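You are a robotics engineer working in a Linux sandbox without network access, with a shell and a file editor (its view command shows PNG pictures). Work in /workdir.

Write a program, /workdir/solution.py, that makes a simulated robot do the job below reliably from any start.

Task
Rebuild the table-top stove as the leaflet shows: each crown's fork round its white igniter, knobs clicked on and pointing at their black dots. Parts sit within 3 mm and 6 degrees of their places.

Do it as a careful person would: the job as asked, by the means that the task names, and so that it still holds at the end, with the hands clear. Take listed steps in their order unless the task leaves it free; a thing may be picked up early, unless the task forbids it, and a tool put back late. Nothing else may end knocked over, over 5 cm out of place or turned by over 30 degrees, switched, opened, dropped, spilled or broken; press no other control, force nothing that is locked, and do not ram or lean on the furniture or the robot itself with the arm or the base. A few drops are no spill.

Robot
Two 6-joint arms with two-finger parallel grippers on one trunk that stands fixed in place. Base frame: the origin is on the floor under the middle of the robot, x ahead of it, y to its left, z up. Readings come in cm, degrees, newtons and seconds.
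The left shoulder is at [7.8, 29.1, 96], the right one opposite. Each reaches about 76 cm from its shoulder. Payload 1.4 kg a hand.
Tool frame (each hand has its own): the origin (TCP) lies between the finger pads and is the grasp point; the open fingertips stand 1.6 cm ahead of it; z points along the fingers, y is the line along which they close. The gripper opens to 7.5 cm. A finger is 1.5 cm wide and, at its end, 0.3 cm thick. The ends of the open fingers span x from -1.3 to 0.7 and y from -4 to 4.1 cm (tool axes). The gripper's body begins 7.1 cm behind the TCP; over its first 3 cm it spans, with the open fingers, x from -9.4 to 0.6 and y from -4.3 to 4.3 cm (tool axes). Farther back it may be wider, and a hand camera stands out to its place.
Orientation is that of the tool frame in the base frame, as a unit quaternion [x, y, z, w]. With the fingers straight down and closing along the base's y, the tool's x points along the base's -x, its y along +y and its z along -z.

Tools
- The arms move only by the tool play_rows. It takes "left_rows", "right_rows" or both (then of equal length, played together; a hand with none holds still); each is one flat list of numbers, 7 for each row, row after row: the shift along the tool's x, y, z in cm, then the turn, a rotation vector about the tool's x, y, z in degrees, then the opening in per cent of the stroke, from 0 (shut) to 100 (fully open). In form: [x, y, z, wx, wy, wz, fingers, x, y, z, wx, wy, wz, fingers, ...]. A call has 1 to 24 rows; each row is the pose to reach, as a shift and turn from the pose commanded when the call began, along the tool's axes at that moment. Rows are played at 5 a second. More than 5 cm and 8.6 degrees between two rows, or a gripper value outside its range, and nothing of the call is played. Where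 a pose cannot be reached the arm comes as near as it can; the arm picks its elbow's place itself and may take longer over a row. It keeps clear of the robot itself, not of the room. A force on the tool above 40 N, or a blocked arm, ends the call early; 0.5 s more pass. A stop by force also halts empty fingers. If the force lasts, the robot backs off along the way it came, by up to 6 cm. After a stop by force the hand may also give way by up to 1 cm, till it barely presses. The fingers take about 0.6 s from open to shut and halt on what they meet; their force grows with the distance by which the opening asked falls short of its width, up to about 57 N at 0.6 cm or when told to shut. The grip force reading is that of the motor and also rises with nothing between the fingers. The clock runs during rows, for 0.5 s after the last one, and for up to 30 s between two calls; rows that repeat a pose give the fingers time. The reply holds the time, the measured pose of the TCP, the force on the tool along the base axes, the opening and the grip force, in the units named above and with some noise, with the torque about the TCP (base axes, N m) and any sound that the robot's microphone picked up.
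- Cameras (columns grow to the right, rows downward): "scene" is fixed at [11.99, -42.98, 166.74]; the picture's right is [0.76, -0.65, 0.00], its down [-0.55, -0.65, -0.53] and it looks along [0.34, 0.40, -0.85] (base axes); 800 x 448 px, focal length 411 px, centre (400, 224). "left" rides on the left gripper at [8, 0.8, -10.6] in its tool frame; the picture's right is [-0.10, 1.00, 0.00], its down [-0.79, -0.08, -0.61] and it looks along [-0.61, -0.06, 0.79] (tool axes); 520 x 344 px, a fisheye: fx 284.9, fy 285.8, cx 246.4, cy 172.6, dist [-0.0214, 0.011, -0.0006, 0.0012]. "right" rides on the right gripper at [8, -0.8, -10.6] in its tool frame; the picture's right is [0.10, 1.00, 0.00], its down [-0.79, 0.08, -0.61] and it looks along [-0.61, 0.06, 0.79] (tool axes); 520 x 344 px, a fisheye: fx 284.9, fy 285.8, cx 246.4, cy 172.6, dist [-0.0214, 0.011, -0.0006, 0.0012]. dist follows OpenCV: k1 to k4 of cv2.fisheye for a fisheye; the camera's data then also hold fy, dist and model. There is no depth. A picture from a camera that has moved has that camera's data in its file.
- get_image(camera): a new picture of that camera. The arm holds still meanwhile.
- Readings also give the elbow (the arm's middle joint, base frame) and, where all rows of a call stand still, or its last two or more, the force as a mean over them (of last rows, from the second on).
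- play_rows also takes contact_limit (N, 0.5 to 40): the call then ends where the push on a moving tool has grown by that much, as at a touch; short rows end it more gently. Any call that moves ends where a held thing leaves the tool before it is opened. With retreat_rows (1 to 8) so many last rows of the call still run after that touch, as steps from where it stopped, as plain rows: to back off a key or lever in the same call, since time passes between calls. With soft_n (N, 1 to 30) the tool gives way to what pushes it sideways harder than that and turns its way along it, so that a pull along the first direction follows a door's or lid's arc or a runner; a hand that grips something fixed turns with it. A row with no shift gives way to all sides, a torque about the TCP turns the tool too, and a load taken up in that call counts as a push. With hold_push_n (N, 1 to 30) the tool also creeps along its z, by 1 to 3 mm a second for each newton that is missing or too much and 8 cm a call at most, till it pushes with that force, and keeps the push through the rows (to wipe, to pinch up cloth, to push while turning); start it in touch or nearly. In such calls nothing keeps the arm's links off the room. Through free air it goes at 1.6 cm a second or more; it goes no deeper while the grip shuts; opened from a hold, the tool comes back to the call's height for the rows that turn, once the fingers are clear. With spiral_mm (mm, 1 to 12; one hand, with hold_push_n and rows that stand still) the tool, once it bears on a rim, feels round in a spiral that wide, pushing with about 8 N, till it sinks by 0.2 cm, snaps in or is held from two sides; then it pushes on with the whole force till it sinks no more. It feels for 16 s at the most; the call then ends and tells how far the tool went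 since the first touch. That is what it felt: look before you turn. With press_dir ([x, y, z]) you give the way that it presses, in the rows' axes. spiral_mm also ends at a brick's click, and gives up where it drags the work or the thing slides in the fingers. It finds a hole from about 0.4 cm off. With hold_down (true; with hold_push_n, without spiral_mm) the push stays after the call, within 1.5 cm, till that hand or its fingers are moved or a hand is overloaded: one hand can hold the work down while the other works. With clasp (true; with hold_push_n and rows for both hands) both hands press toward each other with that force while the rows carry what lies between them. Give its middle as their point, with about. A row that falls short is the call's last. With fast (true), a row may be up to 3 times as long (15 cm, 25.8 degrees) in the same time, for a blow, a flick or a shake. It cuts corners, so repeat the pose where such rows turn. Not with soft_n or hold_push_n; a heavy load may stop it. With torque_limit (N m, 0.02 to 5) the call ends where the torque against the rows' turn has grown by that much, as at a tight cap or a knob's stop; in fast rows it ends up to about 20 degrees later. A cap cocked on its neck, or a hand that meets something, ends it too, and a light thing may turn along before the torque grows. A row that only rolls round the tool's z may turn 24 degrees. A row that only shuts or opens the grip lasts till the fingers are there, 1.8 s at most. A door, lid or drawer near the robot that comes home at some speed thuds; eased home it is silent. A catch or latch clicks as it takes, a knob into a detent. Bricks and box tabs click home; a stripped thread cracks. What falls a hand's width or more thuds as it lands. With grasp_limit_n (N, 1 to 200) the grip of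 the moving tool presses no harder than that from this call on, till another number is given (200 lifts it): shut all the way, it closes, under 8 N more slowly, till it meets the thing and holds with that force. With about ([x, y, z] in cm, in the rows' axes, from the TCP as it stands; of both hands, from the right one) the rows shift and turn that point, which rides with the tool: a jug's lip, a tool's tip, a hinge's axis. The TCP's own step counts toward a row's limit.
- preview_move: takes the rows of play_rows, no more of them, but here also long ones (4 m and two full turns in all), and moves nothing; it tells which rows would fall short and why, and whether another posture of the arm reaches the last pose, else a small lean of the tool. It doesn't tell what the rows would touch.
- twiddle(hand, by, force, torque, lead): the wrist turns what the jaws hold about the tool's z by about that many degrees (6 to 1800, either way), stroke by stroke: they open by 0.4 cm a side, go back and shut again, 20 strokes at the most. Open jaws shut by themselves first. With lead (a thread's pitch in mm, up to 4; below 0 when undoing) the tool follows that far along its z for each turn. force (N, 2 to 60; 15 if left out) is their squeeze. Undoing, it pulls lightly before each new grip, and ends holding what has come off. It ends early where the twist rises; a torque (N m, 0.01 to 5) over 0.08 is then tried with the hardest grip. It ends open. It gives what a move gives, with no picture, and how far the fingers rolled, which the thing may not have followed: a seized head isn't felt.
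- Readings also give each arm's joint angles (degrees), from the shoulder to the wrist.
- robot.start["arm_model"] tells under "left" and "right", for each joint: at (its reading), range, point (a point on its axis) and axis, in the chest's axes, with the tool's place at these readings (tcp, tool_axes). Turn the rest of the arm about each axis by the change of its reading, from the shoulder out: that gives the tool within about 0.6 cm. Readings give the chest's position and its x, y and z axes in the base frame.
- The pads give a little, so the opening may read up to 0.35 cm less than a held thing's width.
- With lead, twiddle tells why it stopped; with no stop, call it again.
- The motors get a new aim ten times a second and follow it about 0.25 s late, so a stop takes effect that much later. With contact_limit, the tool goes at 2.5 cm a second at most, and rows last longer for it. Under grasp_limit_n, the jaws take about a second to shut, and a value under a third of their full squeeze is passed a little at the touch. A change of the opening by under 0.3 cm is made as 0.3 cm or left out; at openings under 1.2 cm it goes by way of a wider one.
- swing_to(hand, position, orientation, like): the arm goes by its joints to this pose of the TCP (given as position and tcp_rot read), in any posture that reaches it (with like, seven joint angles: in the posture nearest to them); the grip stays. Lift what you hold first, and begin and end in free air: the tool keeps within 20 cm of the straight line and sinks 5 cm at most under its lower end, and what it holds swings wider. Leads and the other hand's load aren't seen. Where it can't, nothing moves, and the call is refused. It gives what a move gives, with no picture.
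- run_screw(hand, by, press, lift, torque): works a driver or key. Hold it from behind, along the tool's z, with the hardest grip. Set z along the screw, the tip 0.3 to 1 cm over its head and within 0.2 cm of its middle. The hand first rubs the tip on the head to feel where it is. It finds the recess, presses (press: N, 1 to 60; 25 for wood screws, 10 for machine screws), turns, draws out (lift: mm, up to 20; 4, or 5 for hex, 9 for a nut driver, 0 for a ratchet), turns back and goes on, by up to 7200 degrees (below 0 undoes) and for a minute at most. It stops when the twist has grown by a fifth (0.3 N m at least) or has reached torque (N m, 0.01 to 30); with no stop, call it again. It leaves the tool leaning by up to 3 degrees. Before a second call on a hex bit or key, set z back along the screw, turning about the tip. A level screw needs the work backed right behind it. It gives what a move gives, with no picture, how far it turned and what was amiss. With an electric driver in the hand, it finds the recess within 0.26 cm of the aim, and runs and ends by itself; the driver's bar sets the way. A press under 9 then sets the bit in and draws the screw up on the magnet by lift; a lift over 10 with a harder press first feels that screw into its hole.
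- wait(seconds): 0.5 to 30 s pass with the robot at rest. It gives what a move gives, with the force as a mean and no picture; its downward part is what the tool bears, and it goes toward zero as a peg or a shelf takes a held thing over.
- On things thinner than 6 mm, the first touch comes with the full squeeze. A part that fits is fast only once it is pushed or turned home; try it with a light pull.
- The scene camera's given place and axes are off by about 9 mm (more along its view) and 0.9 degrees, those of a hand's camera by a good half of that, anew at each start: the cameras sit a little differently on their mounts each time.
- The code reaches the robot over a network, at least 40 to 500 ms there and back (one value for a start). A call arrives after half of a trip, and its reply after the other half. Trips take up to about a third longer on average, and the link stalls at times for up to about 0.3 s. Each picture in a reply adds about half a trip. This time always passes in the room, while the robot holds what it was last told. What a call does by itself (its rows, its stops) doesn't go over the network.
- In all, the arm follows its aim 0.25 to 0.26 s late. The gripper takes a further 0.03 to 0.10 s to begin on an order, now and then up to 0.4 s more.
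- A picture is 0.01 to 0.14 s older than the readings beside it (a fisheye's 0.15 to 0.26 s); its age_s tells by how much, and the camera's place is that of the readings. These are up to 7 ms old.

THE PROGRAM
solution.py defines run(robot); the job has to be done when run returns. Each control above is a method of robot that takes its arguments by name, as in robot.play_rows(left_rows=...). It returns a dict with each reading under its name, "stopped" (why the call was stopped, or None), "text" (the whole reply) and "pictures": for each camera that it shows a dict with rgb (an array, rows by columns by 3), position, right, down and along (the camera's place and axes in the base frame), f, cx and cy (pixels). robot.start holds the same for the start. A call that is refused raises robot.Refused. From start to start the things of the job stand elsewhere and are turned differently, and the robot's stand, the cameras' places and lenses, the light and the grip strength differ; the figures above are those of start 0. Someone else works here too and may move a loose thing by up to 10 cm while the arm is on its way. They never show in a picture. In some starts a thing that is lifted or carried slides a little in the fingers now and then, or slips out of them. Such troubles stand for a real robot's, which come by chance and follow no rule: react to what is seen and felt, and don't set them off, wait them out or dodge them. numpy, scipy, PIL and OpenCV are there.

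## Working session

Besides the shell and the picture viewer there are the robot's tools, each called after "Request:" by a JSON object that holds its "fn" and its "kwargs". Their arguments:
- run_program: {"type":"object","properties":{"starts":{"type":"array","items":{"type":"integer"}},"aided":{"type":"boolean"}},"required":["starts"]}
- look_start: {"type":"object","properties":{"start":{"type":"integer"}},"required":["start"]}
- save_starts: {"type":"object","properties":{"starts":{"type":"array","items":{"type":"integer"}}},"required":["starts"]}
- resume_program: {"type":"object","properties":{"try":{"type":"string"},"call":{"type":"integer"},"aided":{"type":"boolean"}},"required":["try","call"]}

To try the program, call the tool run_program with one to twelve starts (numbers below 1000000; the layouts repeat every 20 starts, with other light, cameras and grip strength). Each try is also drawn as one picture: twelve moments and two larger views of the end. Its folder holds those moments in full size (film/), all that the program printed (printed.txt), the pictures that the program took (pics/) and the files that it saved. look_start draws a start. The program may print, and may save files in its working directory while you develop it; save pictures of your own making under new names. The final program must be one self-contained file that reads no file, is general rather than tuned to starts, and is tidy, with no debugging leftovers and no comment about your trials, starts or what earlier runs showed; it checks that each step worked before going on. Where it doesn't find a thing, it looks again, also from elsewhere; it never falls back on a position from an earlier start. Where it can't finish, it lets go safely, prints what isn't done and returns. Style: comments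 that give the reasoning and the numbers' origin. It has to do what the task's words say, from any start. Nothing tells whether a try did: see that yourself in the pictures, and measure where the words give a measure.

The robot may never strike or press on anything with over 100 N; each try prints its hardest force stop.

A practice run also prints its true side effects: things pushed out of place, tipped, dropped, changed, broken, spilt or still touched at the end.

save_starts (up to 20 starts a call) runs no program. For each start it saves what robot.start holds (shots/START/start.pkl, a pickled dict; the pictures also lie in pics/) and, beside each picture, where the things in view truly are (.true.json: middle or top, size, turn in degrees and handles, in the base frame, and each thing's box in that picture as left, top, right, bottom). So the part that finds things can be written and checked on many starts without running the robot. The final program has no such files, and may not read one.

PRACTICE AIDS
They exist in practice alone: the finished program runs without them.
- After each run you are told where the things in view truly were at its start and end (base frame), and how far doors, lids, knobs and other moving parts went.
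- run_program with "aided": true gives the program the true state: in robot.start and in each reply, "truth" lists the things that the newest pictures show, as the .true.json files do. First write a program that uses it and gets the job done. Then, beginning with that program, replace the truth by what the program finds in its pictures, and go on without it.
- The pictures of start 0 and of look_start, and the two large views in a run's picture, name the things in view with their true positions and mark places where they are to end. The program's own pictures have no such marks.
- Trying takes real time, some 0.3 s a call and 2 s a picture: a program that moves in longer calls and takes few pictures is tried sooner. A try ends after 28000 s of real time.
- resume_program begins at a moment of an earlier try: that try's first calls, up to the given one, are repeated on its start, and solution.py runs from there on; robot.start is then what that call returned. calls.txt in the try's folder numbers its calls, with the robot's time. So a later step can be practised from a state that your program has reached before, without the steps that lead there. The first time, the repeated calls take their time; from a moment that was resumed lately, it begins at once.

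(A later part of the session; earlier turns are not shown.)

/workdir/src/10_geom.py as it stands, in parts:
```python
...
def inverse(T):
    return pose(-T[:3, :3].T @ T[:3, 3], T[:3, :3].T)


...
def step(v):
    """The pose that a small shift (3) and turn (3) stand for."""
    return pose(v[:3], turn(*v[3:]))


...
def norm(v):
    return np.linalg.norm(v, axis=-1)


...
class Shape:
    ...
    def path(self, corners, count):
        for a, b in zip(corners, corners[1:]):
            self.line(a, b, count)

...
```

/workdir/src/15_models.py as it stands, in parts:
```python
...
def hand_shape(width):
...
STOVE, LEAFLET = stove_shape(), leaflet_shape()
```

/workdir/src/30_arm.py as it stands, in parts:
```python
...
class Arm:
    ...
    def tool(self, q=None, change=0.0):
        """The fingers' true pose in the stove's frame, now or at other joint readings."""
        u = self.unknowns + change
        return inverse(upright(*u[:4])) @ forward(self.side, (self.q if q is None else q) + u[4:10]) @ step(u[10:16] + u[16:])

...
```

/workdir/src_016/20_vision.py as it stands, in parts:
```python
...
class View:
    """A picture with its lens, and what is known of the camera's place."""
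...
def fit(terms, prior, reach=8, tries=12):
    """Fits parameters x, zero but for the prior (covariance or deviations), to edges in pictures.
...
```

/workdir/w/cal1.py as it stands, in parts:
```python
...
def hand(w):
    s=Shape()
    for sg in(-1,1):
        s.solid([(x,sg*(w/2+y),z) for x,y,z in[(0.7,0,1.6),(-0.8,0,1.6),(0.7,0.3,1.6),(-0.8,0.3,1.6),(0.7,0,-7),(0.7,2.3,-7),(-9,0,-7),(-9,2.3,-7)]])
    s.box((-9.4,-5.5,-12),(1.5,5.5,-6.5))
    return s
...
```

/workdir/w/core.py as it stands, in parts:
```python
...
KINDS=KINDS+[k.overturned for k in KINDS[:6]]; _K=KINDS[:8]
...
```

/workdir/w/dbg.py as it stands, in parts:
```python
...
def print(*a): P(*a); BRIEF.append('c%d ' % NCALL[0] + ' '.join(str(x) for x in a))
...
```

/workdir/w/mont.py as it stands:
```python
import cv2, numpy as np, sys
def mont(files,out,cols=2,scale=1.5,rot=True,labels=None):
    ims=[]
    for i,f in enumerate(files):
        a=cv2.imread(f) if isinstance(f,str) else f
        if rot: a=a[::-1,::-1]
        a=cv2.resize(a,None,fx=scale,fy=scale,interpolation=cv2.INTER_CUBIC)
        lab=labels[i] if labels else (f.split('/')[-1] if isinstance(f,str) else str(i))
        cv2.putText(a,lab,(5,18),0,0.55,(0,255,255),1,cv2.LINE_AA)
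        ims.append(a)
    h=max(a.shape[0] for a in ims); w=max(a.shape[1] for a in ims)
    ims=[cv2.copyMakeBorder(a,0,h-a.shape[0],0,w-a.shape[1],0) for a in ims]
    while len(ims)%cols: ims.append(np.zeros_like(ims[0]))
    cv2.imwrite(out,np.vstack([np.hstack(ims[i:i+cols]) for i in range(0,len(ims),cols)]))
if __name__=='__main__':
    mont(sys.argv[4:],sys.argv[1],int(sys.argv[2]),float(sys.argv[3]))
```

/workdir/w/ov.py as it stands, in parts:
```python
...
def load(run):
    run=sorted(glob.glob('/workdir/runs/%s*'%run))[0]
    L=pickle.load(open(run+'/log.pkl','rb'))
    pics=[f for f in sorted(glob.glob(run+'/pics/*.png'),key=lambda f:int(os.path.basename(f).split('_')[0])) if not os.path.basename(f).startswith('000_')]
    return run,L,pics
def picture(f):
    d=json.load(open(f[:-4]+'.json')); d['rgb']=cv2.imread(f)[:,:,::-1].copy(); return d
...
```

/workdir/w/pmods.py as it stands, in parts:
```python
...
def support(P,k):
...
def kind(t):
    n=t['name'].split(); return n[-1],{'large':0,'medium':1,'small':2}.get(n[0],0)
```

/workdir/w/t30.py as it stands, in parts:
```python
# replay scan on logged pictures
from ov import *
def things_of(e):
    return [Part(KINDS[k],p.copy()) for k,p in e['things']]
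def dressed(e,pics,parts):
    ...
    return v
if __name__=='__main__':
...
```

```bash
cd /workdir/w && cat core.py | head -30 && cat > t53.py <<'EOF'
# landmarks fallback on views without a stove fix
from ov import *
from t30 import things_of
import time
for r in sorted(glob.glob('/workdir/runs/%s*'%sys.argv[1])):
    run,L,pics=load(os.path.basename(r))
    if run!=r: 
        L=pickle.load(open(r+'/log.pkl','rb')); pics=[f for f in sorted(glob.glob(r+'/pics/*.png'),key=lambda f:int(os.path.basename(f).split('_')[0])) if not os.path.basename(f).startswith('000_')]
    for e in L['log']:
        if e['fixed']: continue
        parts=things_of(e); v=View(picture(pics[e['n']-1])); hand=inverse(e['mount']); tool=e['tool']
        def dress(tool):
            v.room=hand@inverse(tool); v.blockers=[(hand_shape(e['width']),hand),(STOVE,v.room),(LEAFLET,v.room)]+[(p.shape,v.room@p.place) for p in parts]
            if e['held']: v.blockers.append((KINDS[e['held'][0]].shape,hand@e['held'][1]))
        dress(tool); t0=time.time()
        marks=[p for p in parts if norm((v.room@p.place)[:3,3])<35]
        terms=[(v,s,lambda x,T=T: inverse(tool@step(x)@e['mount'])@T) for s,T in [(STOVE,np.eye(4))]+[(p.shape,p.place) for p in marks]]
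        m0=fit(terms,(0.01,)*6,3,1)
        m=fit(terms,(0.45,0.45,0.45,1,1,1),30,100)
        f=lambda m:(m.support*m.count).sum()/max(1,m.count.sum())
        print(os.path.basename(r),'#%d'%e['n'],e['ctx'][-1:],'%.2f -> %.2f /%d'%(f(m0),f(m),m.count.sum()),m.x.round(1),[(('S' if i==0 else ''.join(w[0] for w in marks[i-1].kind.name.split())),round(float(m.support[i]),2),int(m.count[i])) for i in range(len(terms)) if m.count[i]],'%.1fs'%(time.time()-t0))
EOF
python t53.py 016 2>&1 | cut -c1-200
```

```text
import glob,os,sys,pickle
for f in sorted(glob.glob('/workdir/src/[0-9]*.py')): exec(compile(open(f).read(),f,'exec'))
np.set_printoptions(precision=2,suppress=True,linewidth=220)
from mont import mont
def draw(view,items,scale=3,crop=None):
    im=cv2.resize(view.image.astype(np.uint8)[:,:,::-1],None,fx=scale,fy=scale,interpolation=cv2.INTER_CUBIC)
    cols=[(0,255,0),(255,0,255),(255,255,0),(0,255,255)]
    for i,(shape,T) in enumerate(items):
        P,uv,n=view.visible_edges(shape,T)
        for u in uv: cv2.circle(im,tuple(np.round(((u+0.5)*scale-0.5)*8).astype(int)),6 if scale>=2 else 3,cols[i%4],-1,cv2.LINE_AA,3)
    if crop is not None:
        x0,y0,x1,y1=[int(c*scale) for c in crop]; im=im[max(y0,0):y1,max(x0,0):x1]
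    return im
KINDS=KINDS+[k.overturned for k in KINDS[:6]]; _K=KINDS[:8]
_detect=detect
def detect(view,z=-STOVE_HEIGHT,area=TABLE,kinds=_K): return _detect(view,z,area,kinds)
016_start1 #24 ['take'] 0.66 -> 0.72 /377 [-0.   0.   0.   0.1  0.1 -0.1] [('S', 0.81, 78), ('k', 0.74, 93), ('mc', 0.72, 160), ('lc', 0.52, 46)] 0.1s
016_start1 #25 ['take'] 0.65 -> 0.71 /370 [-0.   0.   0.   0.   0.1 -0.2] [('S', 0.8, 71), ('k', 0.73, 93), ('mc', 0.7, 160), ('lc', 0.6, 46)] 0.1s
016_start1 #50 ['seat'] 0.28 -> 0.65 /617 [ 0.1  0.  -0.   0.4  0.7  0. ] [('S', 0.71, 103), ('ps', 0.74, 97), ('ps', 0.72, 321), ('lc', 0.25, 92), ('sc', 0.81, 4)] 0.2s
016_start1 #57 ['take'] 0.28 -> 0.72 /421 [ 0.   0.1 -0.1 -0.5  0.2  0.1] [('S', 0.74, 80), ('sd', 0.8, 81), ('ps', 0.69, 260)] 0.1s
016_start1 #58 ['take'] 0.52 -> 0.61 /281 [ 0.1  0.  -0.2 -0.1  0.4  0.3] [('S', 0.54, 67), ('sd', 0.55, 81), ('ps', 0.67, 133)] 0.1s
016_start1 #73 ['take'] 0.22 -> 0.68 /550 [ 0.3 -0.1  0.2  0.7  0.9 -0.2] [('S', 0.53, 51), ('k', 0.31, 43), ('ps', 0.75, 406), ('ps', 0.55, 50)] 0.1s
016_start1 #74 ['take'] 0.45 -> 0.55 /424 [-0.1  0.1  0.   0.6  0.6 -0.4] [('S', 0.14, 31), ('k', 0.15, 85), ('ps', 0.72, 300), ('ps', 0.22, 8)] 0.1s
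016_start1 #79 ['take'] 0.43 -> 0.67 /348 [ 0.1 -0.2 -0.1 -0.5  0.1 -0.1] [('S', 0.27, 9), ('ps', 0.68, 339)] 0.1s
016_start1 #80 ['take'] 0.43 -> 0.62 /363 [-0.  -0.2  0.1 -0.2 -0.   0.3] [('S', 0.23, 9), ('ps', 0.65, 346), ('ps', 0.19, 8)] 0.1s
016_start1 #90 ['take'] 0.40 -> 0.62 /292 [-0.1 -0.1  0.1 -0.1 -0.3 -0.4] [('S', 0.53, 91), ('k', 0.61, 93), ('k', 0.73, 92), ('ps', 0.48, 16)] 0.1s
016_start1 #91 ['take'] 0.39 -> 0.64 /256 [-0.   0.1 -0.  -0.6  0.5 -0.5] [('S', 0.56, 71), ('k', 0.69, 93), ('k', 0.64, 92)] 0.1s
016_start1 #93 ['seat'] 0.46 -> 0.61 /526 [-0.   0.1  0.1  0.   0.1  0.1] [('S', 0.67, 82), ('k', 0.79, 94), ('lc', 0.57, 31), ('ld', 0.2, 23), ('ps', 0.62, 193), ('ps', 0.49, 103)] 0.2s
016_start1 #94 ['push_in'] 0.57 -> 0.63 /475 [-0.1 -0.   0.   0.1  0.1  0.1] [('S', 0.55, 65), ('k', 0.82, 94), ('lc', 0.54, 19), ('ld', 0.23, 6), ('ps', 0.64, 198), ('ps', 0.53, 93)] 0.2s
016_start1 #96 ['take'] 0.28 -> 0.75 /390 [-0.5  0.1  0.2  0.6 -0.4 -0. ] [('S', 0.82, 67), ('k', 0.88, 93), ('mc', 0.49, 35), ('md', 0.71, 57), ('ps', 0.71, 138)] 0.1s
016_start1 #97 ['take'] 0.41 -> 0.63 /223 [-0.  -0.  -0.1  0.2 -0.3 -1. ] [('S', 0.13, 23), ('k', 0.85, 93), ('mc', 0.72, 8), ('md', 0.79, 5), ('ps', 0.53, 94)] 0.1s
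016_start1 #98 ['take'] 0.46 -> 0.65 /232 [ 0.   0.  -0.   0.5 -0.1 -0.6] [('S', 0.09, 23), ('k', 0.87, 93), ('mc', 0.48, 18), ('md', 0.87, 6), ('ps', 0.58, 92)] 0.1s
016_start1 #101 ['push_in'] 0.52 -> 0.68 /442 [ 0.  -0.  -0.  -0.1 -0.1 -0.3] [('S', 0.67, 88), ('mc', 0.7, 27), ('md', 0.71, 49), ('ps', 0.66, 209), ('ps', 0.71, 69)] 0.2s
016_start1 #103 ['take'] 0.30 -> 0.74 /234 [-0.2 -0.3  0.1 -0.  -0.3 -0.2] [('S', 0.71, 56), ('k', 0.86, 93), ('ps', 0.6, 51), ('k', 0.69, 34)] 0.1s
016_start1 #104 ['take'] 0.53 -> 0.66 /178 [-0.   0.  -0.1  0.4  0.3 -0.2] [('S', 0.59, 49), ('k', 0.75, 93), ('ps', 0.54, 22), ('k', 0.52, 14)] 0.1s
016_start1 #105 ['take'] 0.53 -> 0.63 /170 [ 0.1  0.  -0.1  0.4  0.3 -0.3] [('S', 0.63, 48), ('k', 0.67, 93), ('ps', 0.28, 14), ('k', 0.7, 15)] 0.1s
016_start1 #108 ['push_in'] 0.55 -> 0.65 /677 [-0.1  0.   0.  -0.3 -0.1 -0.2] [('S', 0.74, 111), ('mc', 0.93, 2), ('sc', 0.51, 27), ('sd', 0.68, 59), ('ps', 0.57, 50), ('ps', 0.65, 112), ('ps', 0.62, 
016_start12 #21 ['take'] 0.68 -> 0.72 /471 [-0.   0.   0.  -0.  -0.2 -0.1] [('S', 0.6, 80), ('k', 0.79, 65), ('sc', 0.78, 152), ('mc', 0.68, 112), ('k', 0.76, 62)] 0.2s
016_start12 #22 ['take'] 0.40 -> 0.70 /448 [ 0.1 -0.1  0.  -0.1 -0.4 -0. ] [('S', 0.59, 76), ('k', 0.8, 53), ('sc', 0.76, 148), ('mc', 0.66, 111), ('k', 0.71, 60)] 0.1s
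016_start12 #25 ['take'] 0.37 -> 0.56 /370 [-0.1  0.1  0.1  0.9  0.  -0.1] [('S', 0.49, 50), ('sc', 0.56, 158), ('k', 0.27, 4), ('mc', 0.59, 158)] 0.1s
016_start12 #26 ['take'] 0.30 -> 0.54 /349 [-0.2  0.2  0.2  1.4  0.   0.1] [('S', 0.43, 33), ('sc', 0.51, 158), ('mc', 0.59, 158)] 0.1s
016_start12 #27 ['take'] 0.40 -> 0.46 /350 [ 0.   0.  -0.   0.7  0.1 -0.4] [('S', 0.44, 33), ('sc', 0.26, 158), ('mc', 0.65, 159)] 0.1s
016_start12 #38 ['take'] 0.56 -> 0.61 /407 [-0.1  0.   0.1  0.1 -0.5 -0.2] [('S', 0.61, 79), ('k', 0.59, 93), ('sc', 0.58, 152), ('k', 0.7, 83)] 0.1s
016_start12 #39 ['take'] 0.54 -> 0.58 /371 [-0.  -0.   0.   0.3 -0.6 -0.2] [('S', 0.55, 56), ('k', 0.6, 93), ('sc', 0.5, 152), ('k', 0.73, 70)] 0.1s
016_start12 #72 ['take'] 0.50 -> 0.56 /312 [ 0.   0.   0.1  0.4 -0.4 -0.3] [('S', 0.51, 40), ('k', 0.61, 93), ('k', 0.49, 40), ('sd', 0.47, 94), ('mc', 0.56, 2), ('md', 0.8, 43)] 0.1s
016_start12 #77 ['take'] 0.17 -> 0.73 /567 [-0.2 -0.2  0.1  0.5 -0.1 -0. ] [('S', 0.74, 101), ('ps', 0.75, 417), ('lc', 0.67, 6), ('ld', 0.6, 43)] 0.2s
016_start12 #78 ['take'] 0.50 -> 0.64 /458 [-0.   0.  -0.   0.5  0.  -0.5] [('S', 0.46, 92), ('ps', 0.72, 316), ('ps', 0.17, 22), ('lc', 0.8, 14), ('ld', 0.56, 14)] 0.2s
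016_start12 #79 ['take'] 0.51 -> 0.61 /458 [ 0.   0.  -0.   0.5  0.2 -0.4] [('S', 0.5, 89), ('ps', 0.68, 327), ('ps', 0.14, 19), ('lc', 0.49, 3), ('ld', 0.46, 20)] 0.1s
016_start12 #96 ['take'] 0.53 -> 0.57 /716 [-0.1 -0.  -0.  -0.1  0.1 -0.1] [('S', 0.41, 292), ('k', 0.68, 94), ('ps', 0.68, 330)] 0.2s
016_start12 #102 ['take'] 0.58 -> 0.65 /405 [-0.   0.1 -0.  -0.1  0.5  0.1] [('S', 0.62, 40), ('k', 0.73, 93), ('k', 0.64, 93), ('sc', 0.5, 31), ('sd', 0.63, 43), ('ps', 0.23, 3), ('ps', 0.66, 102)] 0
016_start12 #108 ['take'] 0.33 -> 0.68 /227 [-0.1  0.1  0.   0.3  0.4 -0.2] [('S', 0.71, 61), ('k', 0.78, 93), ('ps', 0.54, 73)] 0.1s
016_start12 #115 ['take'] 0.30 -> 0.62 /349 [-0.2 -0.   0.1  0.3  0.9 -0.1] [('S', 0.44, 62), ('k', 0.81, 93), ('lc', 0.47, 12), ('ld', 0.56, 21), ('ps', 0.58, 87), ('k', 0.65, 74)] 0.1s
016_start12 #116 ['take'] 0.41 -> 0.58 /216 [ 0.1  0.  -0.1  0.6  1.1 -0.2] [('S', 0.52, 42), ('k', 0.7, 93), ('ps', 0.55, 23), ('k', 0.44, 58)] 0.1s
016_start12 #117 ['take'] 0.37 -> 0.67 /183 [-0.   0.   0.  -0.   0.6 -0.9] [('S', 0.49, 40), ('k', 0.69, 93), ('ps', 0.67, 12), ('k', 0.79, 38)] 0.1s
016_start12 #118 ['take'] 0.50 -> 0.63 /211 [-0.1 -0.   0.1 -0.1  0.5 -0.8] [('S', 0.52, 37), ('k', 0.69, 93), ('lc', 0.8, 3), ('ld', 0.01, 1), ('ps', 0.58, 20), ('k', 0.64, 57)] 0.1s
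016_start13 #11 ['take'] 0.19 -> 0.76 /646 [ 0.   0.2  0.  -0.4  0.1 -0.2] [('S', 0.73, 72), ('lc', 0.7, 129), ('mc', 0.78, 63), ('sc', 0.82, 125), ('k', 0.87, 94), ('ps', 0.67, 70), ('k', 0.76, 93)] 
016_start13 #12 ['take'] 0.67 -> 0.73 /440 [-0.  -0.  -0.  -0.4 -0.7 -0.1] [('S', 0.6, 36), ('lc', 0.75, 119), ('mc', 0.14, 16), ('sc', 0.79, 81), ('k', 0.76, 95), ('k', 0.76, 93)] 0.2s
016_start13 #13 ['take'] 0.43 -> 0.71 /455 [ 0.  -0.1  0.  -0.3 -0.8  0.1] [('S', 0.55, 51), ('lc', 0.73, 119), ('mc', 0.18, 15), ('sc', 0.75, 83), ('k', 0.77, 94), ('k', 0.74, 93)] 0.2s
016_start13 #40 ['take'] 0.64 -> 0.70 /265 [-0.1  0.   0.1 -0.1  0.1 -0.2] [('S', 0.63, 84), ('ld', 0.74, 79), ('ps', 0.76, 47), ('mc', 0.72, 55)] 0.1s
016_start13 #41 ['take'] 0.63 -> 0.68 /270 [-0.   0.   0.  -0.2  0.  -0. ] [('S', 0.6, 86), ('ld', 0.74, 79), ('ps', 0.7, 51), ('mc', 0.71, 54)] 0.1s
016_start13 #59 ['take'] 0.46 -> 0.59 /281 [-0.  -0.1  0.1 -0.1  0.1  0.3] [('S', 0.55, 92), ('k', 0.67, 28), ('sd', 0.54, 93), ('k', 0.67, 68)] 0.1s
016_start13 #60 ['take'] 0.46 -> 0.62 /279 [ 0.  -0.1  0.1  0.2  0.1  0.5] [('S', 0.57, 85), ('k', 0.63, 26), ('sd', 0.57, 92), ('k', 0.72, 76)] 0.1s
016_start13 #81 ['take'] 0.23 -> 0.70 /424 [ 0.1 -0.2 -0.2  0.5  0.4 -0. ] [('S', 0.26, 10), ('ps', 0.72, 413), ('ps', 0.01, 1)] 0.1s
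016_start13 #82 ['take'] 0.41 -> 0.63 /336 [-0.1  0.1  0.1  0.4  0.2 -0.1] [('S', 0.02, 6), ('ps', 0.64, 330)] 0.1s
016_start13 #83 ['take'] 0.26 -> 0.65 /325 [-0.1  0.1  0.   0.1  0.3 -0.5] [('S', 0.04, 7), ('ps', 0.67, 318)] 0.1s
016_start13 #84 ['take'] 0.60 -> 0.64 /332 [-0.   0.  -0.   0.4  0.4 -0.2] [('S', 0.25, 8), ('ps', 0.65, 324)] 0.1s
016_start13 #91 ['take'] 0.40 -> 0.73 /376 [-0.1 -0.  -0.2  0.1  0.   0.3] [('S', 0.5, 4), ('ps', 0.73, 372)] 0.1s
016_start13 #92 ['take'] 0.64 -> 0.67 /367 [-0.  -0.   0.1 -0.   0.   0.1] [('S', 0.43, 4), ('ps', 0.67, 363)] 0.1s
016_start13 #99 ['take'] 0.53 -> 0.68 /186 [-0.1 -0.   0.1  0.2 -0.4 -0.2] [('S', 0.62, 93), ('k', 0.73, 93)] 0.1s
016_start13 #105 ['take'] 0.41 -> 0.80 /210 [-0.2  0.1  0.1 -0.2  0.  -0.1] [('S', 0.67, 23), ('k', 0.82, 93), ('k', 0.82, 94)] 0.1s
016_start13 #111 ['take'] 0.59 -> 0.61 /373 [0.  0.  0.  0.  0.  0.1] [('S', 0.58, 92), ('k', 0.67, 93), ('sc', 0.53, 32), ('sd', 0.68, 40), ('ps', 0.57, 116)] 0.1s
016_start13 #112 ['take'] 0.42 -> 0.63 /361 [ 0.1 -0.1  0.1 -0.   0.   0.3] [('S', 0.61, 82), ('k', 0.67, 93), ('sc', 0.56, 33), ('sd', 0.67, 36), ('ps', 0.62, 117)] 0.1s
016_start13 #113 ['take'] 0.49 -> 0.62 /378 [-0.   0.   0.1  0.1  0.1  0.2] [('S', 0.62, 93), ('k', 0.7, 93), ('sc', 0.54, 37), ('sd', 0.7, 42), ('ps', 0.56, 113)] 0.1s
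016_start14 #11 ['take'] 0.47 -> 0.74 /907 [ 0.1  0.1 -0.2  0.  -0.4  0.2] [('S', 0.64, 99), ('mc', 0.75, 142), ('k', 0.92, 15), ('lc', 0.65, 130), ('sc', 0.86, 145), ('ps', 0.72, 283), ('k', 0.76, 93
016_start14 #12 ['take'] 0.64 -> 0.75 /684 [ 0.  -0.1 -0.   0.1 -0.2  0.1] [('S', 0.27, 25), ('mc', 0.88, 119), ('lc', 0.73, 121), ('sc', 0.79, 143), ('ps', 0.69, 183), ('k', 0.82, 93)] 0.2s
016_start14 #13 ['take'] 0.46 -> 0.73 /667 [ 0.1 -0.1 -0.   0.2 -0.2  0.3] [('S', 0.32, 25), ('mc', 0.76, 121), ('lc', 0.68, 119), ('sc', 0.8, 139), ('ps', 0.69, 170), ('k', 0.81, 93)] 0.2s
016_start14 #25 ['take'] 0.68 -> 0.79 /357 [-0.   0.1  0.  -0.  -0.3 -0.1] [('S', 0.79, 19), ('mc', 0.75, 123), ('k', 0.88, 28), ('sc', 0.81, 102), ('k', 0.81, 85)] 0.1s
016_start14 #26 ['take'] 0.71 -> 0.78 /339 [-0.  -0.   0.1 -0.1 -0.4 -0.1] [('S', 0.83, 18), ('mc', 0.74, 122), ('k', 0.81, 17), ('sc', 0.78, 101), ('k', 0.82, 81)] 0.1s
016_start14 #47 ['take'] 0.61 -> 0.74 /297 [-0.  -0.  -0.1 -0.1  0.1  0.1] [('S', 0.68, 91), ('sd', 0.38, 17), ('ps', 0.89, 68), ('ld', 0.76, 78), ('mc', 0.71, 43)] 0.1s
016_start14 #48 ['take'] 0.66 -> 0.75 /288 [ 0.  -0.   0.  -0.1 -0.1  0.2] [('S', 0.67, 90), ('sd', 0.23, 8), ('ps', 0.87, 72), ('ld', 0.78, 78), ('mc', 0.76, 40)] 0.1s
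016_start14 #63 ['take'] 0.48 -> 0.55 /340 [-0.1  0.  -0.  -0.1 -0.3  0.1] [('S', 0.56, 86), ('k', 0.5, 61), ('sd', 0.58, 100), ('k', 0.55, 93)] 0.1s
016_start14 #69 ['take'] 0.16 -> 0.30 /485 [-0.2 -0.2  0.3  0.8 -0.  -0.8] [('S', 0.73, 87), ('ps', 0.21, 398)] 0.1s
016_start14 #70 ['take'] 0.22 -> 0.65 /756 [ 0.2 -0.1 -0.1  0.2  0.4  0. ] [('S', 0.21, 74), ('ps', 0.67, 281), ('ps', 0.72, 401)] 0.2s
016_start14 #71 ['take'] 0.60 -> 0.68 /534 [-0.1  0.1  0.1  0.5  0.2  0. ] [('S', 0.45, 37), ('ps', 0.73, 182), ('ps', 0.68, 315)] 0.1s
016_start14 #76 ['take'] 0.23 -> 0.76 /408 [-0.  -0.5 -0.3 -0.5  0.2  0.5] [('S', 0.25, 15), ('ps', 0.78, 393)] 0.1s
016_start14 #77 ['take'] 0.68 -> 0.74 /314 [-0.  -0.   0.  -0.3  0.   0.4] [('S', 0.36, 16), ('ps', 0.76, 298)] 0.1s
016_start14 #78 ['take'] 0.64 -> 0.73 /308 [ 0.  -0.   0.  -0.3  0.1  0.3] [('S', 0.34, 16), ('ps', 0.76, 292)] 0.1s
016_start14 #83 ['take'] 0.22 -> 0.69 /423 [ 0.1  0.3 -0.1  0.3  0.4 -0.4] [('S', 0.4, 14), ('ps', 0.7, 409)] 0.1s
016_start14 #84 ['take'] 0.55 -> 0.64 /348 [-0.1  0.   0.1  0.2  0.1 -0.4] [('S', 0.69, 15), ('ps', 0.64, 333)] 0.1s
016_start14 #85 ['take'] 0.56 -> 0.66 /349 [ 0.   0.1  0.   0.4  0.1 -0.2] [('S', 0.82, 15), ('ps', 0.65, 334)] 0.1s
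016_start14 #93 ['take'] 0.33 -> 0.71 /160 [-0.   0.1 -0.  -0.2 -0.5 -0.4] [('S', 0.62, 67), ('k', 0.77, 93)] 0.1s
016_start14 #94 ['take'] 0.65 -> 0.71 /162 [ 0.  -0.   0.  -0.3 -0.5 -0.6] [('S', 0.6, 69), ('k', 0.79, 93)] 0.1s
016_start14 #99 ['take'] 0.65 -> 0.73 /246 [ 0.  -0.  -0.1 -0.2 -0.2 -0. ] [('S', 0.53, 95), ('k', 0.84, 57), ('k', 0.87, 93), ('ps', 0.65, 1)] 0.1s
016_start14 #100 ['take'] 0.60 -> 0.81 /151 [-0.   0.  -0.  -0.2 -0.4 -0.1] [('S', 0.88, 17), ('k', 0.73, 41), ('k', 0.83, 93)] 0.1s
016_start14 #105 ['take'] 0.26 -> 0.65 /601 [ 0.2  0.   0.1 -0.4  0.4 -0. ] [('S', 0.6, 71), ('k', 0.8, 93), ('mc', 0.6, 71), ('md', 0.42, 42), ('ps', 0.7, 236), ('ps', 0.52, 8), ('k', 0.52, 80)] 0.2s
016_start14 #106 ['take'] 0.36 -> 0.65 /334 [-0.  -0.   0.  -0.1  0.5 -0.7] [('S', 0.53, 44), ('k', 0.76, 93), ('mc', 0.67, 36), ('md', 0.52, 17), ('ps', 0.66, 131), ('k', 0.36, 13)] 0.2s
016_start15 #14 ['set_down'] 0.31 -> 0.71 /108 [-0.1  0.2  0.2  0.1  0.2 -0.5] [('S', 0.71, 108)] 0.1s
016_start15 #25 ['take'] 0.68 -> 0.77 /389 [-0.  -0.1 -0.   0.1 -0.1  0.1] [('S', 0.89, 14), ('k', 0.79, 93), ('sc', 0.78, 159), ('mc', 0.72, 123)] 0.1s
016_start15 #26 ['take'] 0.68 -> 0.76 /389 [ 0.  -0.   0.   0.2 -0.1  0.3] [('S', 0.73, 13), ('k', 0.79, 93), ('sc', 0.78, 159), ('mc', 0.71, 124)] 0.1s
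016_start15 #50 ['take'] 0.33 -> 0.66 /520 [ 0.1  0.3 -0.6 -0.8  1.1 -0.3] [('S', 0.42, 82), ('ld', 0.64, 79), ('k', 0.78, 16), ('ps', 0.73, 212), ('md', 0.74, 80), ('sd', 0.66, 51)] 0.2s
016_start15 #51 ['take'] 0.45 -> 0.67 /335 [-0.1 -0.  -0.1 -0.1 -0.1 -0. ] [('S', 0.63, 15), ('ld', 0.74, 62), ('k', 0.4, 36), ('ps', 0.63, 94), ('md', 0.73, 80), ('sd', 0.77, 48)] 0.1s
016_start15 #70 ['take'] 0.24 -> 0.55 /447 [0.4 0.  0.  0.  0.3 1. ] [('S', 0.22, 67), ('ps', 0.71, 299), ('sd', 0.23, 81)] 0.1s
016_start15 #71 ['take'] 0.45 -> 0.64 /312 [-0.1 -0.   0.  -0.3  0.3  0.4] [('S', 0.38, 43), ('ps', 0.72, 177), ('sd', 0.59, 92)] 0.1s
016_start15 #91 ['take'] 0.37 -> 0.67 /422 [ 0.1  0.1 -0.2  0.2  0.2 -0.3] [('S', 0.53, 12), ('ps', 0.67, 410)] 0.1s
016_start15 #92 ['take'] 0.56 -> 0.65 /383 [-0.1 -0.   0.1  0.2  0.  -0.1] [('S', 0.36, 7), ('ps', 0.66, 376)] 0.1s
016_start15 #93 ['take'] 0.62 -> 0.65 /378 [ 0.  -0.   0.   0.2  0.  -0.2] [('S', 0.25, 6), ('ps', 0.66, 372)] 0.1s
016_start15 #100 ['take'] 0.67 -> 0.75 /129 [-0.1  0.   0.   0.  -0.1  0.1] [('S', 0.73, 36), ('k', 0.76, 93)] 0.1s
016_start15 #112 ['take'] 0.32 -> 0.70 /520 [ 0.   0.1 -0.1 -0.3  0.2 -0. ] [('S', 0.75, 61), ('k', 0.66, 94), ('mc', 0.53, 19), ('md', 0.59, 24), ('ps', 0.74, 97), ('ps', 0.73, 134), ('k', 0.66, 91)]
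016_start15 #114 ['take'] 0.58 -> 0.80 /154 [-0.1 -0.  -0.   0.5  0.4  0.1] [('S', 0.79, 61), ('k', 0.8, 92), ('k', 0.96, 1)] 0.1s
016_start16 #22 ['take'] 0.20 -> 0.58 /362 [ 0.1  0.3 -0.1 -1.2  2.2  0.3] [('S', 0.56, 12), ('k', 0.88, 94), ('mc', 0.67, 161), ('sc', 0.14, 95)] 0.1s
< truncated lines 111-155 >
..., ('sc', 0.58, 81), ('lc', 0.67, 163)] 0.2s
016_start18 #46 ['take'] 0.21 -> 0.47 /316 [-0.1  0.1 -0.1  0.2 -0.4  0.5] [('S', 0.46, 33), ('k', 0.48, 25), ('md', 0.4, 50), ('k', 0.41, 91), ('sd', 0.56, 92), ('mc', 0.52, 25)] 0.1s
016_start18 #49 ['take'] 0.24 -> 0.49 /396 [-0.1 -0.  -0.1 -0.  -0.3  0.2] [('S', 0.39, 29), ('k', 0.62, 43), ('md', 0.37, 58), ('k', 0.45, 91), ('sd', 0.59, 101), ('ld', 0.41, 68), ('mc', 0.8, 6)] 0.
016_start18 #50 ['take'] 0.23 -> 0.46 /386 [-0.1  0.2 -0.1 -0.2 -0.2 -0.1] [('S', 0.36, 26), ('k', 0.54, 48), ('md', 0.37, 57), ('k', 0.49, 91), ('sd', 0.64, 98), ('ld', 0.21, 65), ('mc', 0.43, 1)] 0.
016_start18 #60 ['take'] 0.15 -> 0.68 /325 [-0.4  0.2 -0.3 -1.  -0.4  0.2] [('S', 0.61, 85), ('md', 0.8, 80), ('ps', 0.66, 160)] 0.1s
016_start18 #63 ['take'] 0.19 -> 0.59 /396 [-0.2 -0.2 -0.1 -0.3 -0.1 -0. ] [('S', 0.55, 107), ('sd', 0.29, 16), ('ps', 0.71, 147), ('md', 0.63, 79), ('mc', 0.37, 47)] 0.1s
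016_start18 #64 ['take'] 0.27 -> 0.55 /394 [-0.  -0.   0.  -0.5 -0.5  0.7] [('S', 0.51, 106), ('sd', 0.16, 19), ('ps', 0.61, 144), ('md', 0.59, 79), ('mc', 0.51, 46)] 0.1s
016_start18 #70 ['take'] 0.16 -> 0.80 /154 [-0.6  0.4  0.1 -0.8 -0.1  0.4] [('S', 0.82, 73), ('sd', 0.78, 81)] 0.1s
016_start18 #71 ['take'] 0.16 -> 0.54 /157 [-0.  -0.2 -0.3 -0.9  0.2  1.6] [('S', 0.68, 50), ('k', 0.08, 26), ('sd', 0.59, 81)] 0.1s
016_start18 #72 ['take'] 0.39 -> 0.53 /171 [ 0.1  0.  -0.1 -1.2  0.   0.8] [('S', 0.5, 65), ('k', 0.1, 25), ('sd', 0.69, 81)] 0.1s
016_start18 #84 ['take'] 0.37 -> 0.74 /471 [-0.2  0.1 -0.   0.1 -0.1 -0.3] [('S', 0.81, 78), ('ps', 0.72, 393)] 0.1s
016_start18 #85 ['take'] 0.43 -> 0.56 /487 [-0.1  0.1 -0.   0.6  0.7  0.1] [('S', 0.49, 69), ('ps', 0.46, 91), ('ps', 0.6, 327)] 0.1s
016_start18 #86 ['take'] 0.38 -> 0.53 /498 [ 0.1 -0.1 -0.1  0.5  0.1 -0.2] [('S', 0.43, 69), ('ps', 0.21, 98), ('ps', 0.65, 331)] 0.1s
016_start18 #93 ['take'] 0.18 -> 0.65 /578 [ 0.4 -0.6  0.6  0.3  0.6 -0.7] [('S', 0.56, 78), ('ps', 0.67, 417), ('ps', 0.63, 83)] 0.1s
016_start18 #95 ['take'] 0.19 -> 0.69 /398 [ 0.5 -0.6  0.4  0.4  0.9 -0.7] [('S', 0.27, 12), ('ps', 0.7, 386)] 0.1s
016_start18 #97 ['take'] 0.17 -> 0.63 /573 [ 0.5 -0.6  0.6  0.4  0.7 -0.8] [('S', 0.52, 78), ('ps', 0.65, 414), ('ps', 0.63, 81)] 0.1s
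016_start18 #99 ['take'] 0.18 -> 0.64 /478 [-0.1  0.5 -0.1 -0.7 -0.   0.3] [('S', 0.45, 70), ('ps', 0.67, 408)] 0.1s
016_start18 #100 ['take'] 0.29 -> 0.67 /427 [-0.1  0.2  0.1 -0.8  0.1  0.5] [('S', 0.41, 30), ('ps', 0.69, 397)] 0.1s
016_start18 #101 ['take'] 0.51 -> 0.67 /387 [ 0.1 -0.1 -0.  -0.5  0.1  0.6] [('S', 0.44, 28), ('ps', 0.69, 359)] 0.1s
016_start18 #107 ['take'] 0.25 -> 0.57 /479 [ 0.3 -0.1  0.1 -0.1 -1.2  0.2] [('S', 0.65, 64), ('k', 0.24, 78), ('ps', 0.64, 337)] 0.1s
016_start18 #108 ['take'] 0.37 -> 0.55 /479 [ 0.1  0.   0.1 -0.1 -0.8  0.2] [('S', 0.67, 63), ('k', 0.11, 70), ('ps', 0.61, 346)] 0.1s
016_start18 #118 ['push_in'] 0.52 -> 0.60 /591 [-0.1 -0.1 -0.   0.  -0.2 -0. ] [('S', 0.62, 97), ('k', 0.8, 89), ('lc', 0.53, 10), ('sc', 0.55, 20), ('ld', 0.61, 5), ('sd', 0.47, 23), ('ps', 0.58, 192
016_start18 #121 ['take'] 0.43 -> 0.70 /211 [-0.1 -0.  -0.1  0.5  1.1  0.1] [('S', 0.61, 77), ('k', 0.78, 93), ('ps', 0.67, 41)] 0.1s
016_start18 #122 ['take'] 0.48 -> 0.70 /204 [ 0.1  0.  -0.1  1.   1.4  0.3] [('S', 0.63, 69), ('k', 0.78, 93), ('ps', 0.63, 42)] 0.1s
016_start18 #129 ['take'] 0.11 -> 0.72 /118 [ 0.7  0.6  0.1 -0.4  0.6 -0.4] [('S', 0.56, 23), ('k', 0.78, 93), ('k', 0.0, 2)] 0.1s
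016_start18 #130 ['take'] 0.35 -> 0.64 /103 [-0.1 -0.1  0.1 -0.8  0.5  0. ] [('S', 0.1, 10), ('k', 0.7, 93)] 0.1s
016_start18 #131 ['take'] 0.44 -> 0.67 /103 [-0.1  0.1  0.1 -0.6  0.1  0.7] [('S', 0.12, 10), ('k', 0.73, 93)] 0.1s
016_start19 #20 ['take'] 0.17 -> 0.69 /560 [-0.1  0.4  0.1 -0.6 -0.5 -0.3] [('S', 0.52, 78), ('k', 0.74, 94), ('mc', 0.67, 132), ('sc', 0.71, 163), ('k', 0.77, 93)] 0.1s
016_start19 #21 ['take'] 0.57 -> 0.67 /448 [ 0.1 -0.1  0.  -0.1 -0.6 -0.1] [('S', 0.28, 59), ('k', 0.79, 94), ('mc', 0.68, 122), ('sc', 0.71, 116), ('k', 0.81, 57)] 0.1s
016_start19 #22 ['take'] 0.43 -> 0.58 /440 [ 0.1 -0.1  0.  -0.  -0.1  0.2] [('S', 0.26, 62), ('k', 0.81, 94), ('mc', 0.56, 122), ('sc', 0.63, 115), ('k', 0.48, 47)] 0.1s
016_start19 #36 ['take'] 0.53 -> 0.59 /316 [-0.   0.   0.  -0.5  0.2 -0.1] [('S', 0.61, 80), ('k', 0.32, 47), ('sc', 0.65, 155), ('mc', 0.7, 34)] 0.1s
016_start19 #44 ['take'] 0.36 -> 0.78 /352 [-0.1  0.1  0.  -0.1 -0.2 -0.1] [('S', 0.95, 13), ('k', 0.96, 11), ('ld', 0.79, 79), ('sd', 0.68, 58), ('k', 0.74, 93), ('ps', 0.81, 98)] 0.1s
016_start19 #45 ['take'] 0.39 -> 0.66 /365 [-0.2  0.1  0.  -0.1 -0.2 -0.2] [('S', 0.91, 13), ('k', 0.93, 22), ('ld', 0.27, 79), ('sd', 0.75, 56), ('k', 0.71, 93), ('ps', 0.79, 102)] 0.1s
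016_start19 #64 ['take'] 0.57 -> 0.67 /451 [-0.  -0.  -0.  -0.2 -0.5  0.4] [('S', 0.56, 62), ('sd', 0.57, 98), ('ps', 0.73, 291)] 0.1s
016_start19 #65 ['take'] 0.54 -> 0.66 /437 [ 0.  -0.  -0.  -0.  -0.5  0.2] [('S', 0.44, 73), ('sd', 0.57, 90), ('ps', 0.74, 274)] 0.1s
016_start19 #70 ['take'] 0.18 -> 0.68 /493 [-0.1  0.2 -0.1  0.4  0.2 -0.3] [('S', 0.66, 90), ('ps', 0.68, 403)] 0.1s
016_start19 #71 ['take'] 0.49 -> 0.61 /399 [-0.1  0.1  0.   0.6  0.4 -0.3] [('S', 0.27, 63), ('ps', 0.67, 336)] 0.1s
016_start19 #72 ['take'] 0.48 -> 0.61 /396 [-0.1  0.1 -0.   0.5  0.4 -0.4] [('S', 0.27, 64), ('ps', 0.68, 332)] 0.1s
016_start19 #78 ['take'] 0.48 -> 0.74 /487 [-0.  -0.1 -0.1  0.2 -0.1  0.4] [('S', 0.71, 70), ('ps', 0.74, 417)] 0.1s
016_start19 #79 ['take'] 0.55 -> 0.66 /395 [-0.   0.1  0.  -0.3  0.1  0.3] [('S', 0.58, 61), ('ps', 0.68, 334)] 0.1s
016_start19 #80 ['take'] 0.43 -> 0.65 /400 [ 0.   0.1 -0.  -0.2  0.   0.3] [('S', 0.58, 59), ('ps', 0.66, 341)] 0.1s
016_start19 #86 ['take'] 0.42 -> 0.68 /512 [-0.2 -0.   0.1  0.3 -0.  -0.1] [('S', 0.58, 32), ('ps', 0.69, 416), ('ps', 0.65, 64)] 0.1s
016_start19 #87 ['take'] 0.50 -> 0.64 /432 [-0.  -0.1  0.   0.3  0.1 -0.4] [('S', 0.13, 21), ('ps', 0.65, 349), ('ps', 0.71, 62)] 0.1s
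016_start19 #95 ['take'] 0.29 -> 0.61 /211 [-0.1  0.1  0.   0.3  0.  -0.1] [('S', 0.59, 87), ('k', 0.71, 93), ('ps', 0.36, 31)] 0.1s
016_start19 #96 ['take'] 0.31 -> 0.61 /245 [-0.2  0.   0.1  0.3  0.7 -0.3] [('S', 0.58, 107), ('k', 0.73, 93), ('ps', 0.45, 45)] 0.1s
016_start19 #103 ['take'] 0.54 -> 0.70 /287 [-0.1 -0.1  0.1  0.1 -0.4  0.3] [('S', 0.62, 100), ('k', 0.69, 94), ('k', 0.79, 93)] 0.1s
016_start19 #108 ['take'] 0.26 -> 0.59 /632 [ 0.2 -0.1  0.2 -0.2  0.3 -0.1] [('S', 0.56, 86), ('k', 0.77, 94), ('mc', 0.47, 65), ('md', 0.73, 46), ('ps', 0.58, 248), ('k', 0.49, 93)] 0.2s
016_start19 #109 ['take'] 0.18 -> 0.55 /416 [-0.1 -0.2  0.1  0.3  0.4 -0.3] [('S', 0.39, 46), ('k', 0.76, 94), ('mc', 0.44, 56), ('md', 0.67, 52), ('ps', 0.57, 124), ('k', 0.2, 44)] 0.2s
016_start19 #110 ['take'] 0.23 -> 0.59 /410 [-0.   0.   0.2  0.7 -0.2  0.2] [('S', 0.45, 53), ('k', 0.71, 93), ('mc', 0.44, 61), ('md', 0.64, 49), ('ps', 0.68, 121), ('k', 0.31, 33)] 0.2s
016_start19 #111 ['take'] 0.25 -> 0.53 /440 [-0.   0.1  0.1  0.9 -0.  -0.2] [('S', 0.45, 56), ('k', 0.7, 93), ('mc', 0.46, 66), ('md', 0.63, 50), ('ps', 0.53, 138), ('k', 0.25, 37)] 0.2s
016_start4 #21 ['take'] 0.54 -> 0.73 /392 [-0.   0.1  0.1 -0.1 -0.3 -0.1] [('S', 0.56, 71), ('mc', 0.76, 111), ('sc', 0.76, 161), ('k', 0.87, 11), ('k', 0.78, 38)] 0.1s
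016_start4 #63 ['take'] 0.27 -> 0.69 /570 [ 0.   0.2 -0.1 -0.6  0.  -0.1] [('S', 0.72, 93), ('sd', 0.54, 80), ('ps', 0.73, 351), ('mc', 0.57, 13), ('md', 0.48, 33)] 0.2s
016_start4 #64 ['take'] 0.42 -> 0.68 /425 [ 0.1 -0.1 -0.  -0.3 -0.1  0.5] [('S', 0.62, 76), ('sd', 0.58, 90), ('ps', 0.76, 246), ('mc', 0.36, 5), ('md', 0.23, 8)] 0.1s
016_start4 #65 ['take'] 0.38 -> 0.68 /420 [-0.  -0.1 -0.   0.  -0.   0.9] [('S', 0.49, 71), ('sd', 0.58, 90), ('ps', 0.77, 244), ('mc', 0.74, 10), ('md', 0.11, 5)] 0.1s
016_start4 #78 ['take'] 0.21 -> 0.71 /465 [ 0.1 -0.4 -0.3 -0.2 -0.   0.7] [('S', 0.53, 49), ('ps', 0.73, 416)] 0.1s
016_start4 #79 ['take'] 0.59 -> 0.68 /384 [-0.  -0.1  0.  -0.5 -0.1  0.5] [('S', 0.4, 41), ('ps', 0.71, 343)] 0.1s
016_start4 #86 ['take'] 0.51 -> 0.63 /716 [-0.1  0.   0.   0.3 -0.2 -0.3] [('S', 0.53, 37), ('ps', 0.71, 411), ('lc', 0.34, 18), ('ld', 0.54, 69), ('ps', 0.51, 181)] 0.2s
016_start4 #87 ['take'] 0.50 -> 0.63 /630 [-0.  -0.   0.   0.2 -0.2 -0.3] [('S', 0.35, 29), ('ps', 0.65, 371), ('lc', 0.5, 6), ('ld', 0.57, 52), ('ps', 0.65, 172)] 0.2s
016_start4 #95 ['take'] 0.52 -> 0.64 /360 [-0.1  0.   0.1  0.3  0.3 -0.1] [('S', 0.57, 90), ('k', 0.71, 93), ('lc', 0.55, 35), ('ld', 0.62, 56), ('ps', 0.67, 86)] 0.1s
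016_start4 #96 ['take'] 0.51 -> 0.65 /345 [-0.1  0.   0.1  0.2  0.4 -0.2] [('S', 0.59, 88), ('k', 0.7, 93), ('lc', 0.56, 35), ('ld', 0.64, 52), ('ps', 0.72, 77)] 0.1s
016_start4 #106 ['push_in'] 0.64 -> 0.70 /651 [ 0.  -0.   0.   0.3  0.1 -0. ] [('S', 0.75, 108), ('k', 0.75, 94), ('mc', 0.44, 22), ('sc', 0.72, 16), ('md', 0.69, 33), ('sd', 0.75, 16), ('ps', 0.67, 1
016_start4 #109 ['take'] 0.36 -> 0.59 /185 [-0.  -0.1  0.  -1.3 -0.3 -1.1] [('S', 0.45, 92), ('k', 0.73, 93)] 0.1s
016_start6 #24 ['take'] 0.63 -> 0.70 /564 [-0.  -0.   0.   0.2  0.   0. ] [('S', 0.47, 86), ('k', 0.7, 32), ('ld', 0.68, 88), ('sc', 0.82, 113), ('k', 0.78, 87), ('mc', 0.71, 158)] 0.2s
016_start6 #25 ['take'] 0.52 -> 0.68 /554 [-0.  -0.1  0.1  0.2  0.   0.1] [('S', 0.5, 75), ('k', 0.71, 31), ('ld', 0.69, 89), ('sc', 0.76, 112), ('k', 0.73, 89), ('mc', 0.66, 158)] 0.2s
016_start6 #32 ['take'] 0.34 -> 0.75 /358 [-0.  -0.2  0.  -0.1  0.4 -0.2] [('S', 0.53, 45), ('k', 0.68, 51), ('sc', 0.78, 169), ('k', 0.85, 93)] 0.1s
016_start6 #33 ['take'] 0.46 -> 0.65 /317 [-0.2 -0.1  0.2  0.3  0.3 -0.2] [('S', 0.42, 10), ('k', 0.47, 93), ('sc', 0.74, 167), ('k', 0.7, 47)] 0.1s
016_start6 #34 ['take'] 0.55 -> 0.61 /310 [-0.2 -0.   0.3  0.6  0.1  0.1] [('S', 0.39, 11), ('k', 0.43, 92), ('sc', 0.69, 164), ('k', 0.74, 43)] 0.1s
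016_start6 #46 ['take'] 0.70 -> 0.72 /433 [-0.   0.   0.  -0.   0.1  0. ] [('S', 0.76, 90), ('md', 0.77, 79), ('k', 0.63, 76), ('k', 0.98, 8), ('ld', 0.74, 79), ('mc', 0.68, 101)] 0.2s
016_start6 #65 ['take'] 0.27 -> 0.75 /440 [-0.4 -0.1 -0.1  0.5  0.1 -0.4] [('S', 0.72, 62), ('ps', 0.75, 378)] 0.1s
016_start6 #66 ['take'] 0.63 -> 0.70 /353 [ 0.   0.   0.1  0.3 -0.3 -0.3] [('S', 0.75, 46), ('ps', 0.7, 307)] 0.1s
016_start6 #67 ['take'] 0.64 -> 0.69 /346 [ 0.   0.   0.1  0.3 -0.3 -0.3] [('S', 0.69, 46), ('ps', 0.69, 300)] 0.1s
016_start6 #73 ['take'] 0.45 -> 0.68 /484 [ 0.   0.1  0.1 -0.3  0.1  0.3] [('S', 0.69, 80), ('ps', 0.68, 404)] 0.1s
016_start6 #74 ['take'] 0.52 -> 0.67 /372 [-0.1 -0.   0.  -0.4  0.2  0.1] [('S', 0.65, 56), ('ps', 0.68, 316)] 0.1s
016_start6 #88 ['take'] 0.28 -> 0.73 /136 [-0.  -0.2 -0.1  0.4 -0.3 -0.3] [('S', 0.79, 43), ('k', 0.71, 93)] 0.1s
016_start6 #89 ['take'] 0.32 -> 0.80 /152 [-0.   0.1 -0.   0.4 -0.9  0. ] [('S', 0.36, 12), ('k', 0.83, 92), ('ps', 0.88, 22), ('ps', 0.82, 26)] 0.1s
016_start6 #90 ['take'] 0.46 -> 0.77 /156 [-0.1  0.   0.   0.5 -0.8 -0.4] [('S', 0.42, 13), ('k', 0.81, 92), ('ps', 0.69, 33), ('ps', 0.92, 18)] 0.1s
016_start6 #96 ['take'] 0.28 -> 0.76 /118 [ 0.1 -0.  -0.  -0.6  1.   0.8] [('S', 0.68, 25), ('k', 0.78, 93)] 0.1s
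016_start6 #97 ['take'] 0.64 -> 0.79 /104 [ 0.  -0.1 -0.1 -0.6  1.2 -0.3] [('S', 0.56, 11), ('k', 0.82, 93)] 0.0s
016_start6 #98 ['take'] 0.64 -> 0.78 /103 [-0.  -0.  -0.1 -0.6  1.3 -0.3] [('S', 0.49, 10), ('k', 0.81, 93)] 0.0s
016_start6 #104 ['take'] 0.44 -> 0.55 /333 [ 0.   0.   0.1  0.   0.3 -0.2] [('S', 0.44, 65), ('k', 0.59, 92), ('mc', 0.58, 18), ('ps', 0.58, 64), ('ps', 0.54, 31), ('k', 0.56, 63)] 0.1s
016_start6 #106 ['seat'] 0.46 -> 0.62 /673 [ 0.1 -0.   0.1  0.5  0.4 -0.2] [('S', 0.66, 104), ('sc', 0.54, 27), ('ld', 0.67, 13), ('sd', 0.62, 50), ('ps', 0.7, 93), ('ps', 0.42, 25), ('ps', 0.6, 308),
016_start6 #107 ['push_in'] 0.26 -> 0.62 /609 [ 0.1 -0.1 -0.   0.6  0.3 -0.2] [('S', 0.68, 81), ('sc', 0.65, 27), ('sd', 0.64, 53), ('ps', 0.55, 93), ('ps', 0.27, 20), ('ps', 0.63, 279), ('k', 0.68, 5
016_start8 #12 ['take'] 0.74 -> 0.76 /756 [-0.  -0.  -0.  -0.   0.   0.1] [('S', 0.59, 107), ('k', 0.86, 93), ('lc', 0.71, 122), ('mc', 0.9, 130), ('ps', 0.74, 304)] 0.2s
016_start8 #13 ['take'] 0.67 -> 0.76 /741 [ 0.  -0.  -0.   0.1  0.1  0.2] [('S', 0.63, 97), ('k', 0.86, 89), ('lc', 0.71, 123), ('mc', 0.89, 129), ('ps', 0.74, 303)] 0.2s
016_start8 #48 ['take'] 0.26 -> 0.71 /676 [-0.2  0.1 -0.1 -0.2 -0.1 -0.1] [('S', 0.61, 89), ('ld', 0.62, 80), ('k', 0.76, 93), ('ps', 0.77, 268), ('k', 0.64, 93), ('sd', 0.76, 53)] 0.2s
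016_start8 #49 ['take'] 0.71 -> 0.76 /511 [-0.  -0.  -0.  -0.  -0.1  0. ] [('S', 0.19, 12), ('ld', 0.78, 80), ('k', 0.89, 50), ('ps', 0.72, 196), ('k', 0.8, 93), ('sd', 0.79, 80)] 0.2s
016_start8 #73 ['take'] 0.59 -> 0.64 /500 [-0.1  0.   0.1 -0.1 -0.  -0. ] [('S', 0.52, 81), ('ps', 0.63, 241), ('sd', 0.67, 99), ('mc', 0.83, 36), ('md', 0.71, 43)] 0.1s
016_start8 #81 ['take'] 0.67 -> 0.70 /493 [-0.  -0.  -0.  -0.  -0.1 -0.1] [('S', 0.76, 109), ('ps', 0.38, 16), ('ps', 0.68, 314), ('lc', 0.55, 16), ('ld', 0.83, 38)] 0.1s
016_start8 #86 ['take'] 0.26 -> 0.74 /538 [-0.1 -0.2 -0.1 -0.2 -0.   0.1] [('S', 0.72, 103), ('ps', 0.75, 407), ('mc', 0.63, 3), ('md', 0.6, 25)] 0.1s
016_start8 #87 ['take'] 0.61 -> 0.69 /428 [-0.1  0.   0.1 -0.4 -0.1  0.4] [('S', 0.62, 90), ('ps', 0.71, 315), ('mc', 0.49, 4), ('md', 0.76, 19)] 0.1s
016_start8 #88 ['take'] 0.54 -> 0.65 /447 [ 0.   0.   0.1 -0.4 -0.2  0.5] [('S', 0.63, 91), ('ps', 0.66, 328), ('mc', 0.33, 3), ('md', 0.7, 25)] 0.1s
016_start8 #89 ['take'] 0.68 -> 0.73 /442 [-0.   0.   0.  -0.2 -0.1  0.3] [('S', 0.72, 91), ('ps', 0.73, 323), ('mc', 0.55, 4), ('md', 0.78, 24)] 0.1s
016_start8 #95 ['take'] 0.26 -> 0.64 /538 [-0.2 -0.1 -0.1 -0.   0.6 -0.4] [('S', 0.56, 52), ('k', 0.41, 39), ('ps', 0.67, 417), ('ps', 0.74, 30)] 0.1s
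016_start8 #96 ['take'] 0.47 -> 0.54 /509 [-0.1  0.   0.   0.5  0.2 -0.2] [('S', 0.46, 47), ('k', 0.19, 92), ('ps', 0.65, 341), ('ps', 0.56, 29)] 0.1s
016_start8 #103 ['take'] 0.58 -> 0.69 /308 [-0.  -0.  -0.1  0.   0.4  0.1] [('S', 0.61, 75), ('k', 0.79, 93), ('lc', 0.66, 8), ('ld', 0.57, 13), ('ps', 0.67, 119)] 0.1s
016_start8 #104 ['take'] 0.40 -> 0.68 /298 [-0.1  0.  -0.1  0.1  0.5 -0.3] [('S', 0.63, 78), ('k', 0.77, 93), ('lc', 0.66, 6), ('ld', 0.57, 16), ('ps', 0.66, 105)] 0.1s
016_start8 #114 ['take'] 0.32 -> 0.70 /253 [-0.1 -0.2 -0.  -0.2 -0.2  0. ] [('S', 0.59, 67), ('k', 0.66, 93), ('k', 0.81, 93)] 0.1s
016_start8 #115 ['take'] 0.69 -> 0.76 /228 [-0.   0.   0.   0.  -0.5  0.1] [('S', 0.49, 42), ('k', 0.86, 93), ('k', 0.78, 93)] 0.1s
016_start8 #116 ['take'] 0.69 -> 0.77 /217 [ 0.   0.   0.  -0.  -0.4  0.2] [('S', 0.56, 42), ('k', 0.85, 82), ('k', 0.78, 93)] 0.1s
016_start8 #122 ['take'] 0.55 -> 0.68 /168 [-0.1  0.   0.  -0.  -0.1  0.1] [('S', 0.55, 69), ('k', 0.76, 93), ('k', 0.93, 6)] 0.1s
016_start8 #123 ['take'] 0.65 -> 0.72 /149 [ 0.   0.  -0.  -0.3 -0.2 -0.1] [('S', 0.65, 56), ('k', 0.76, 93)] 0.1s
```

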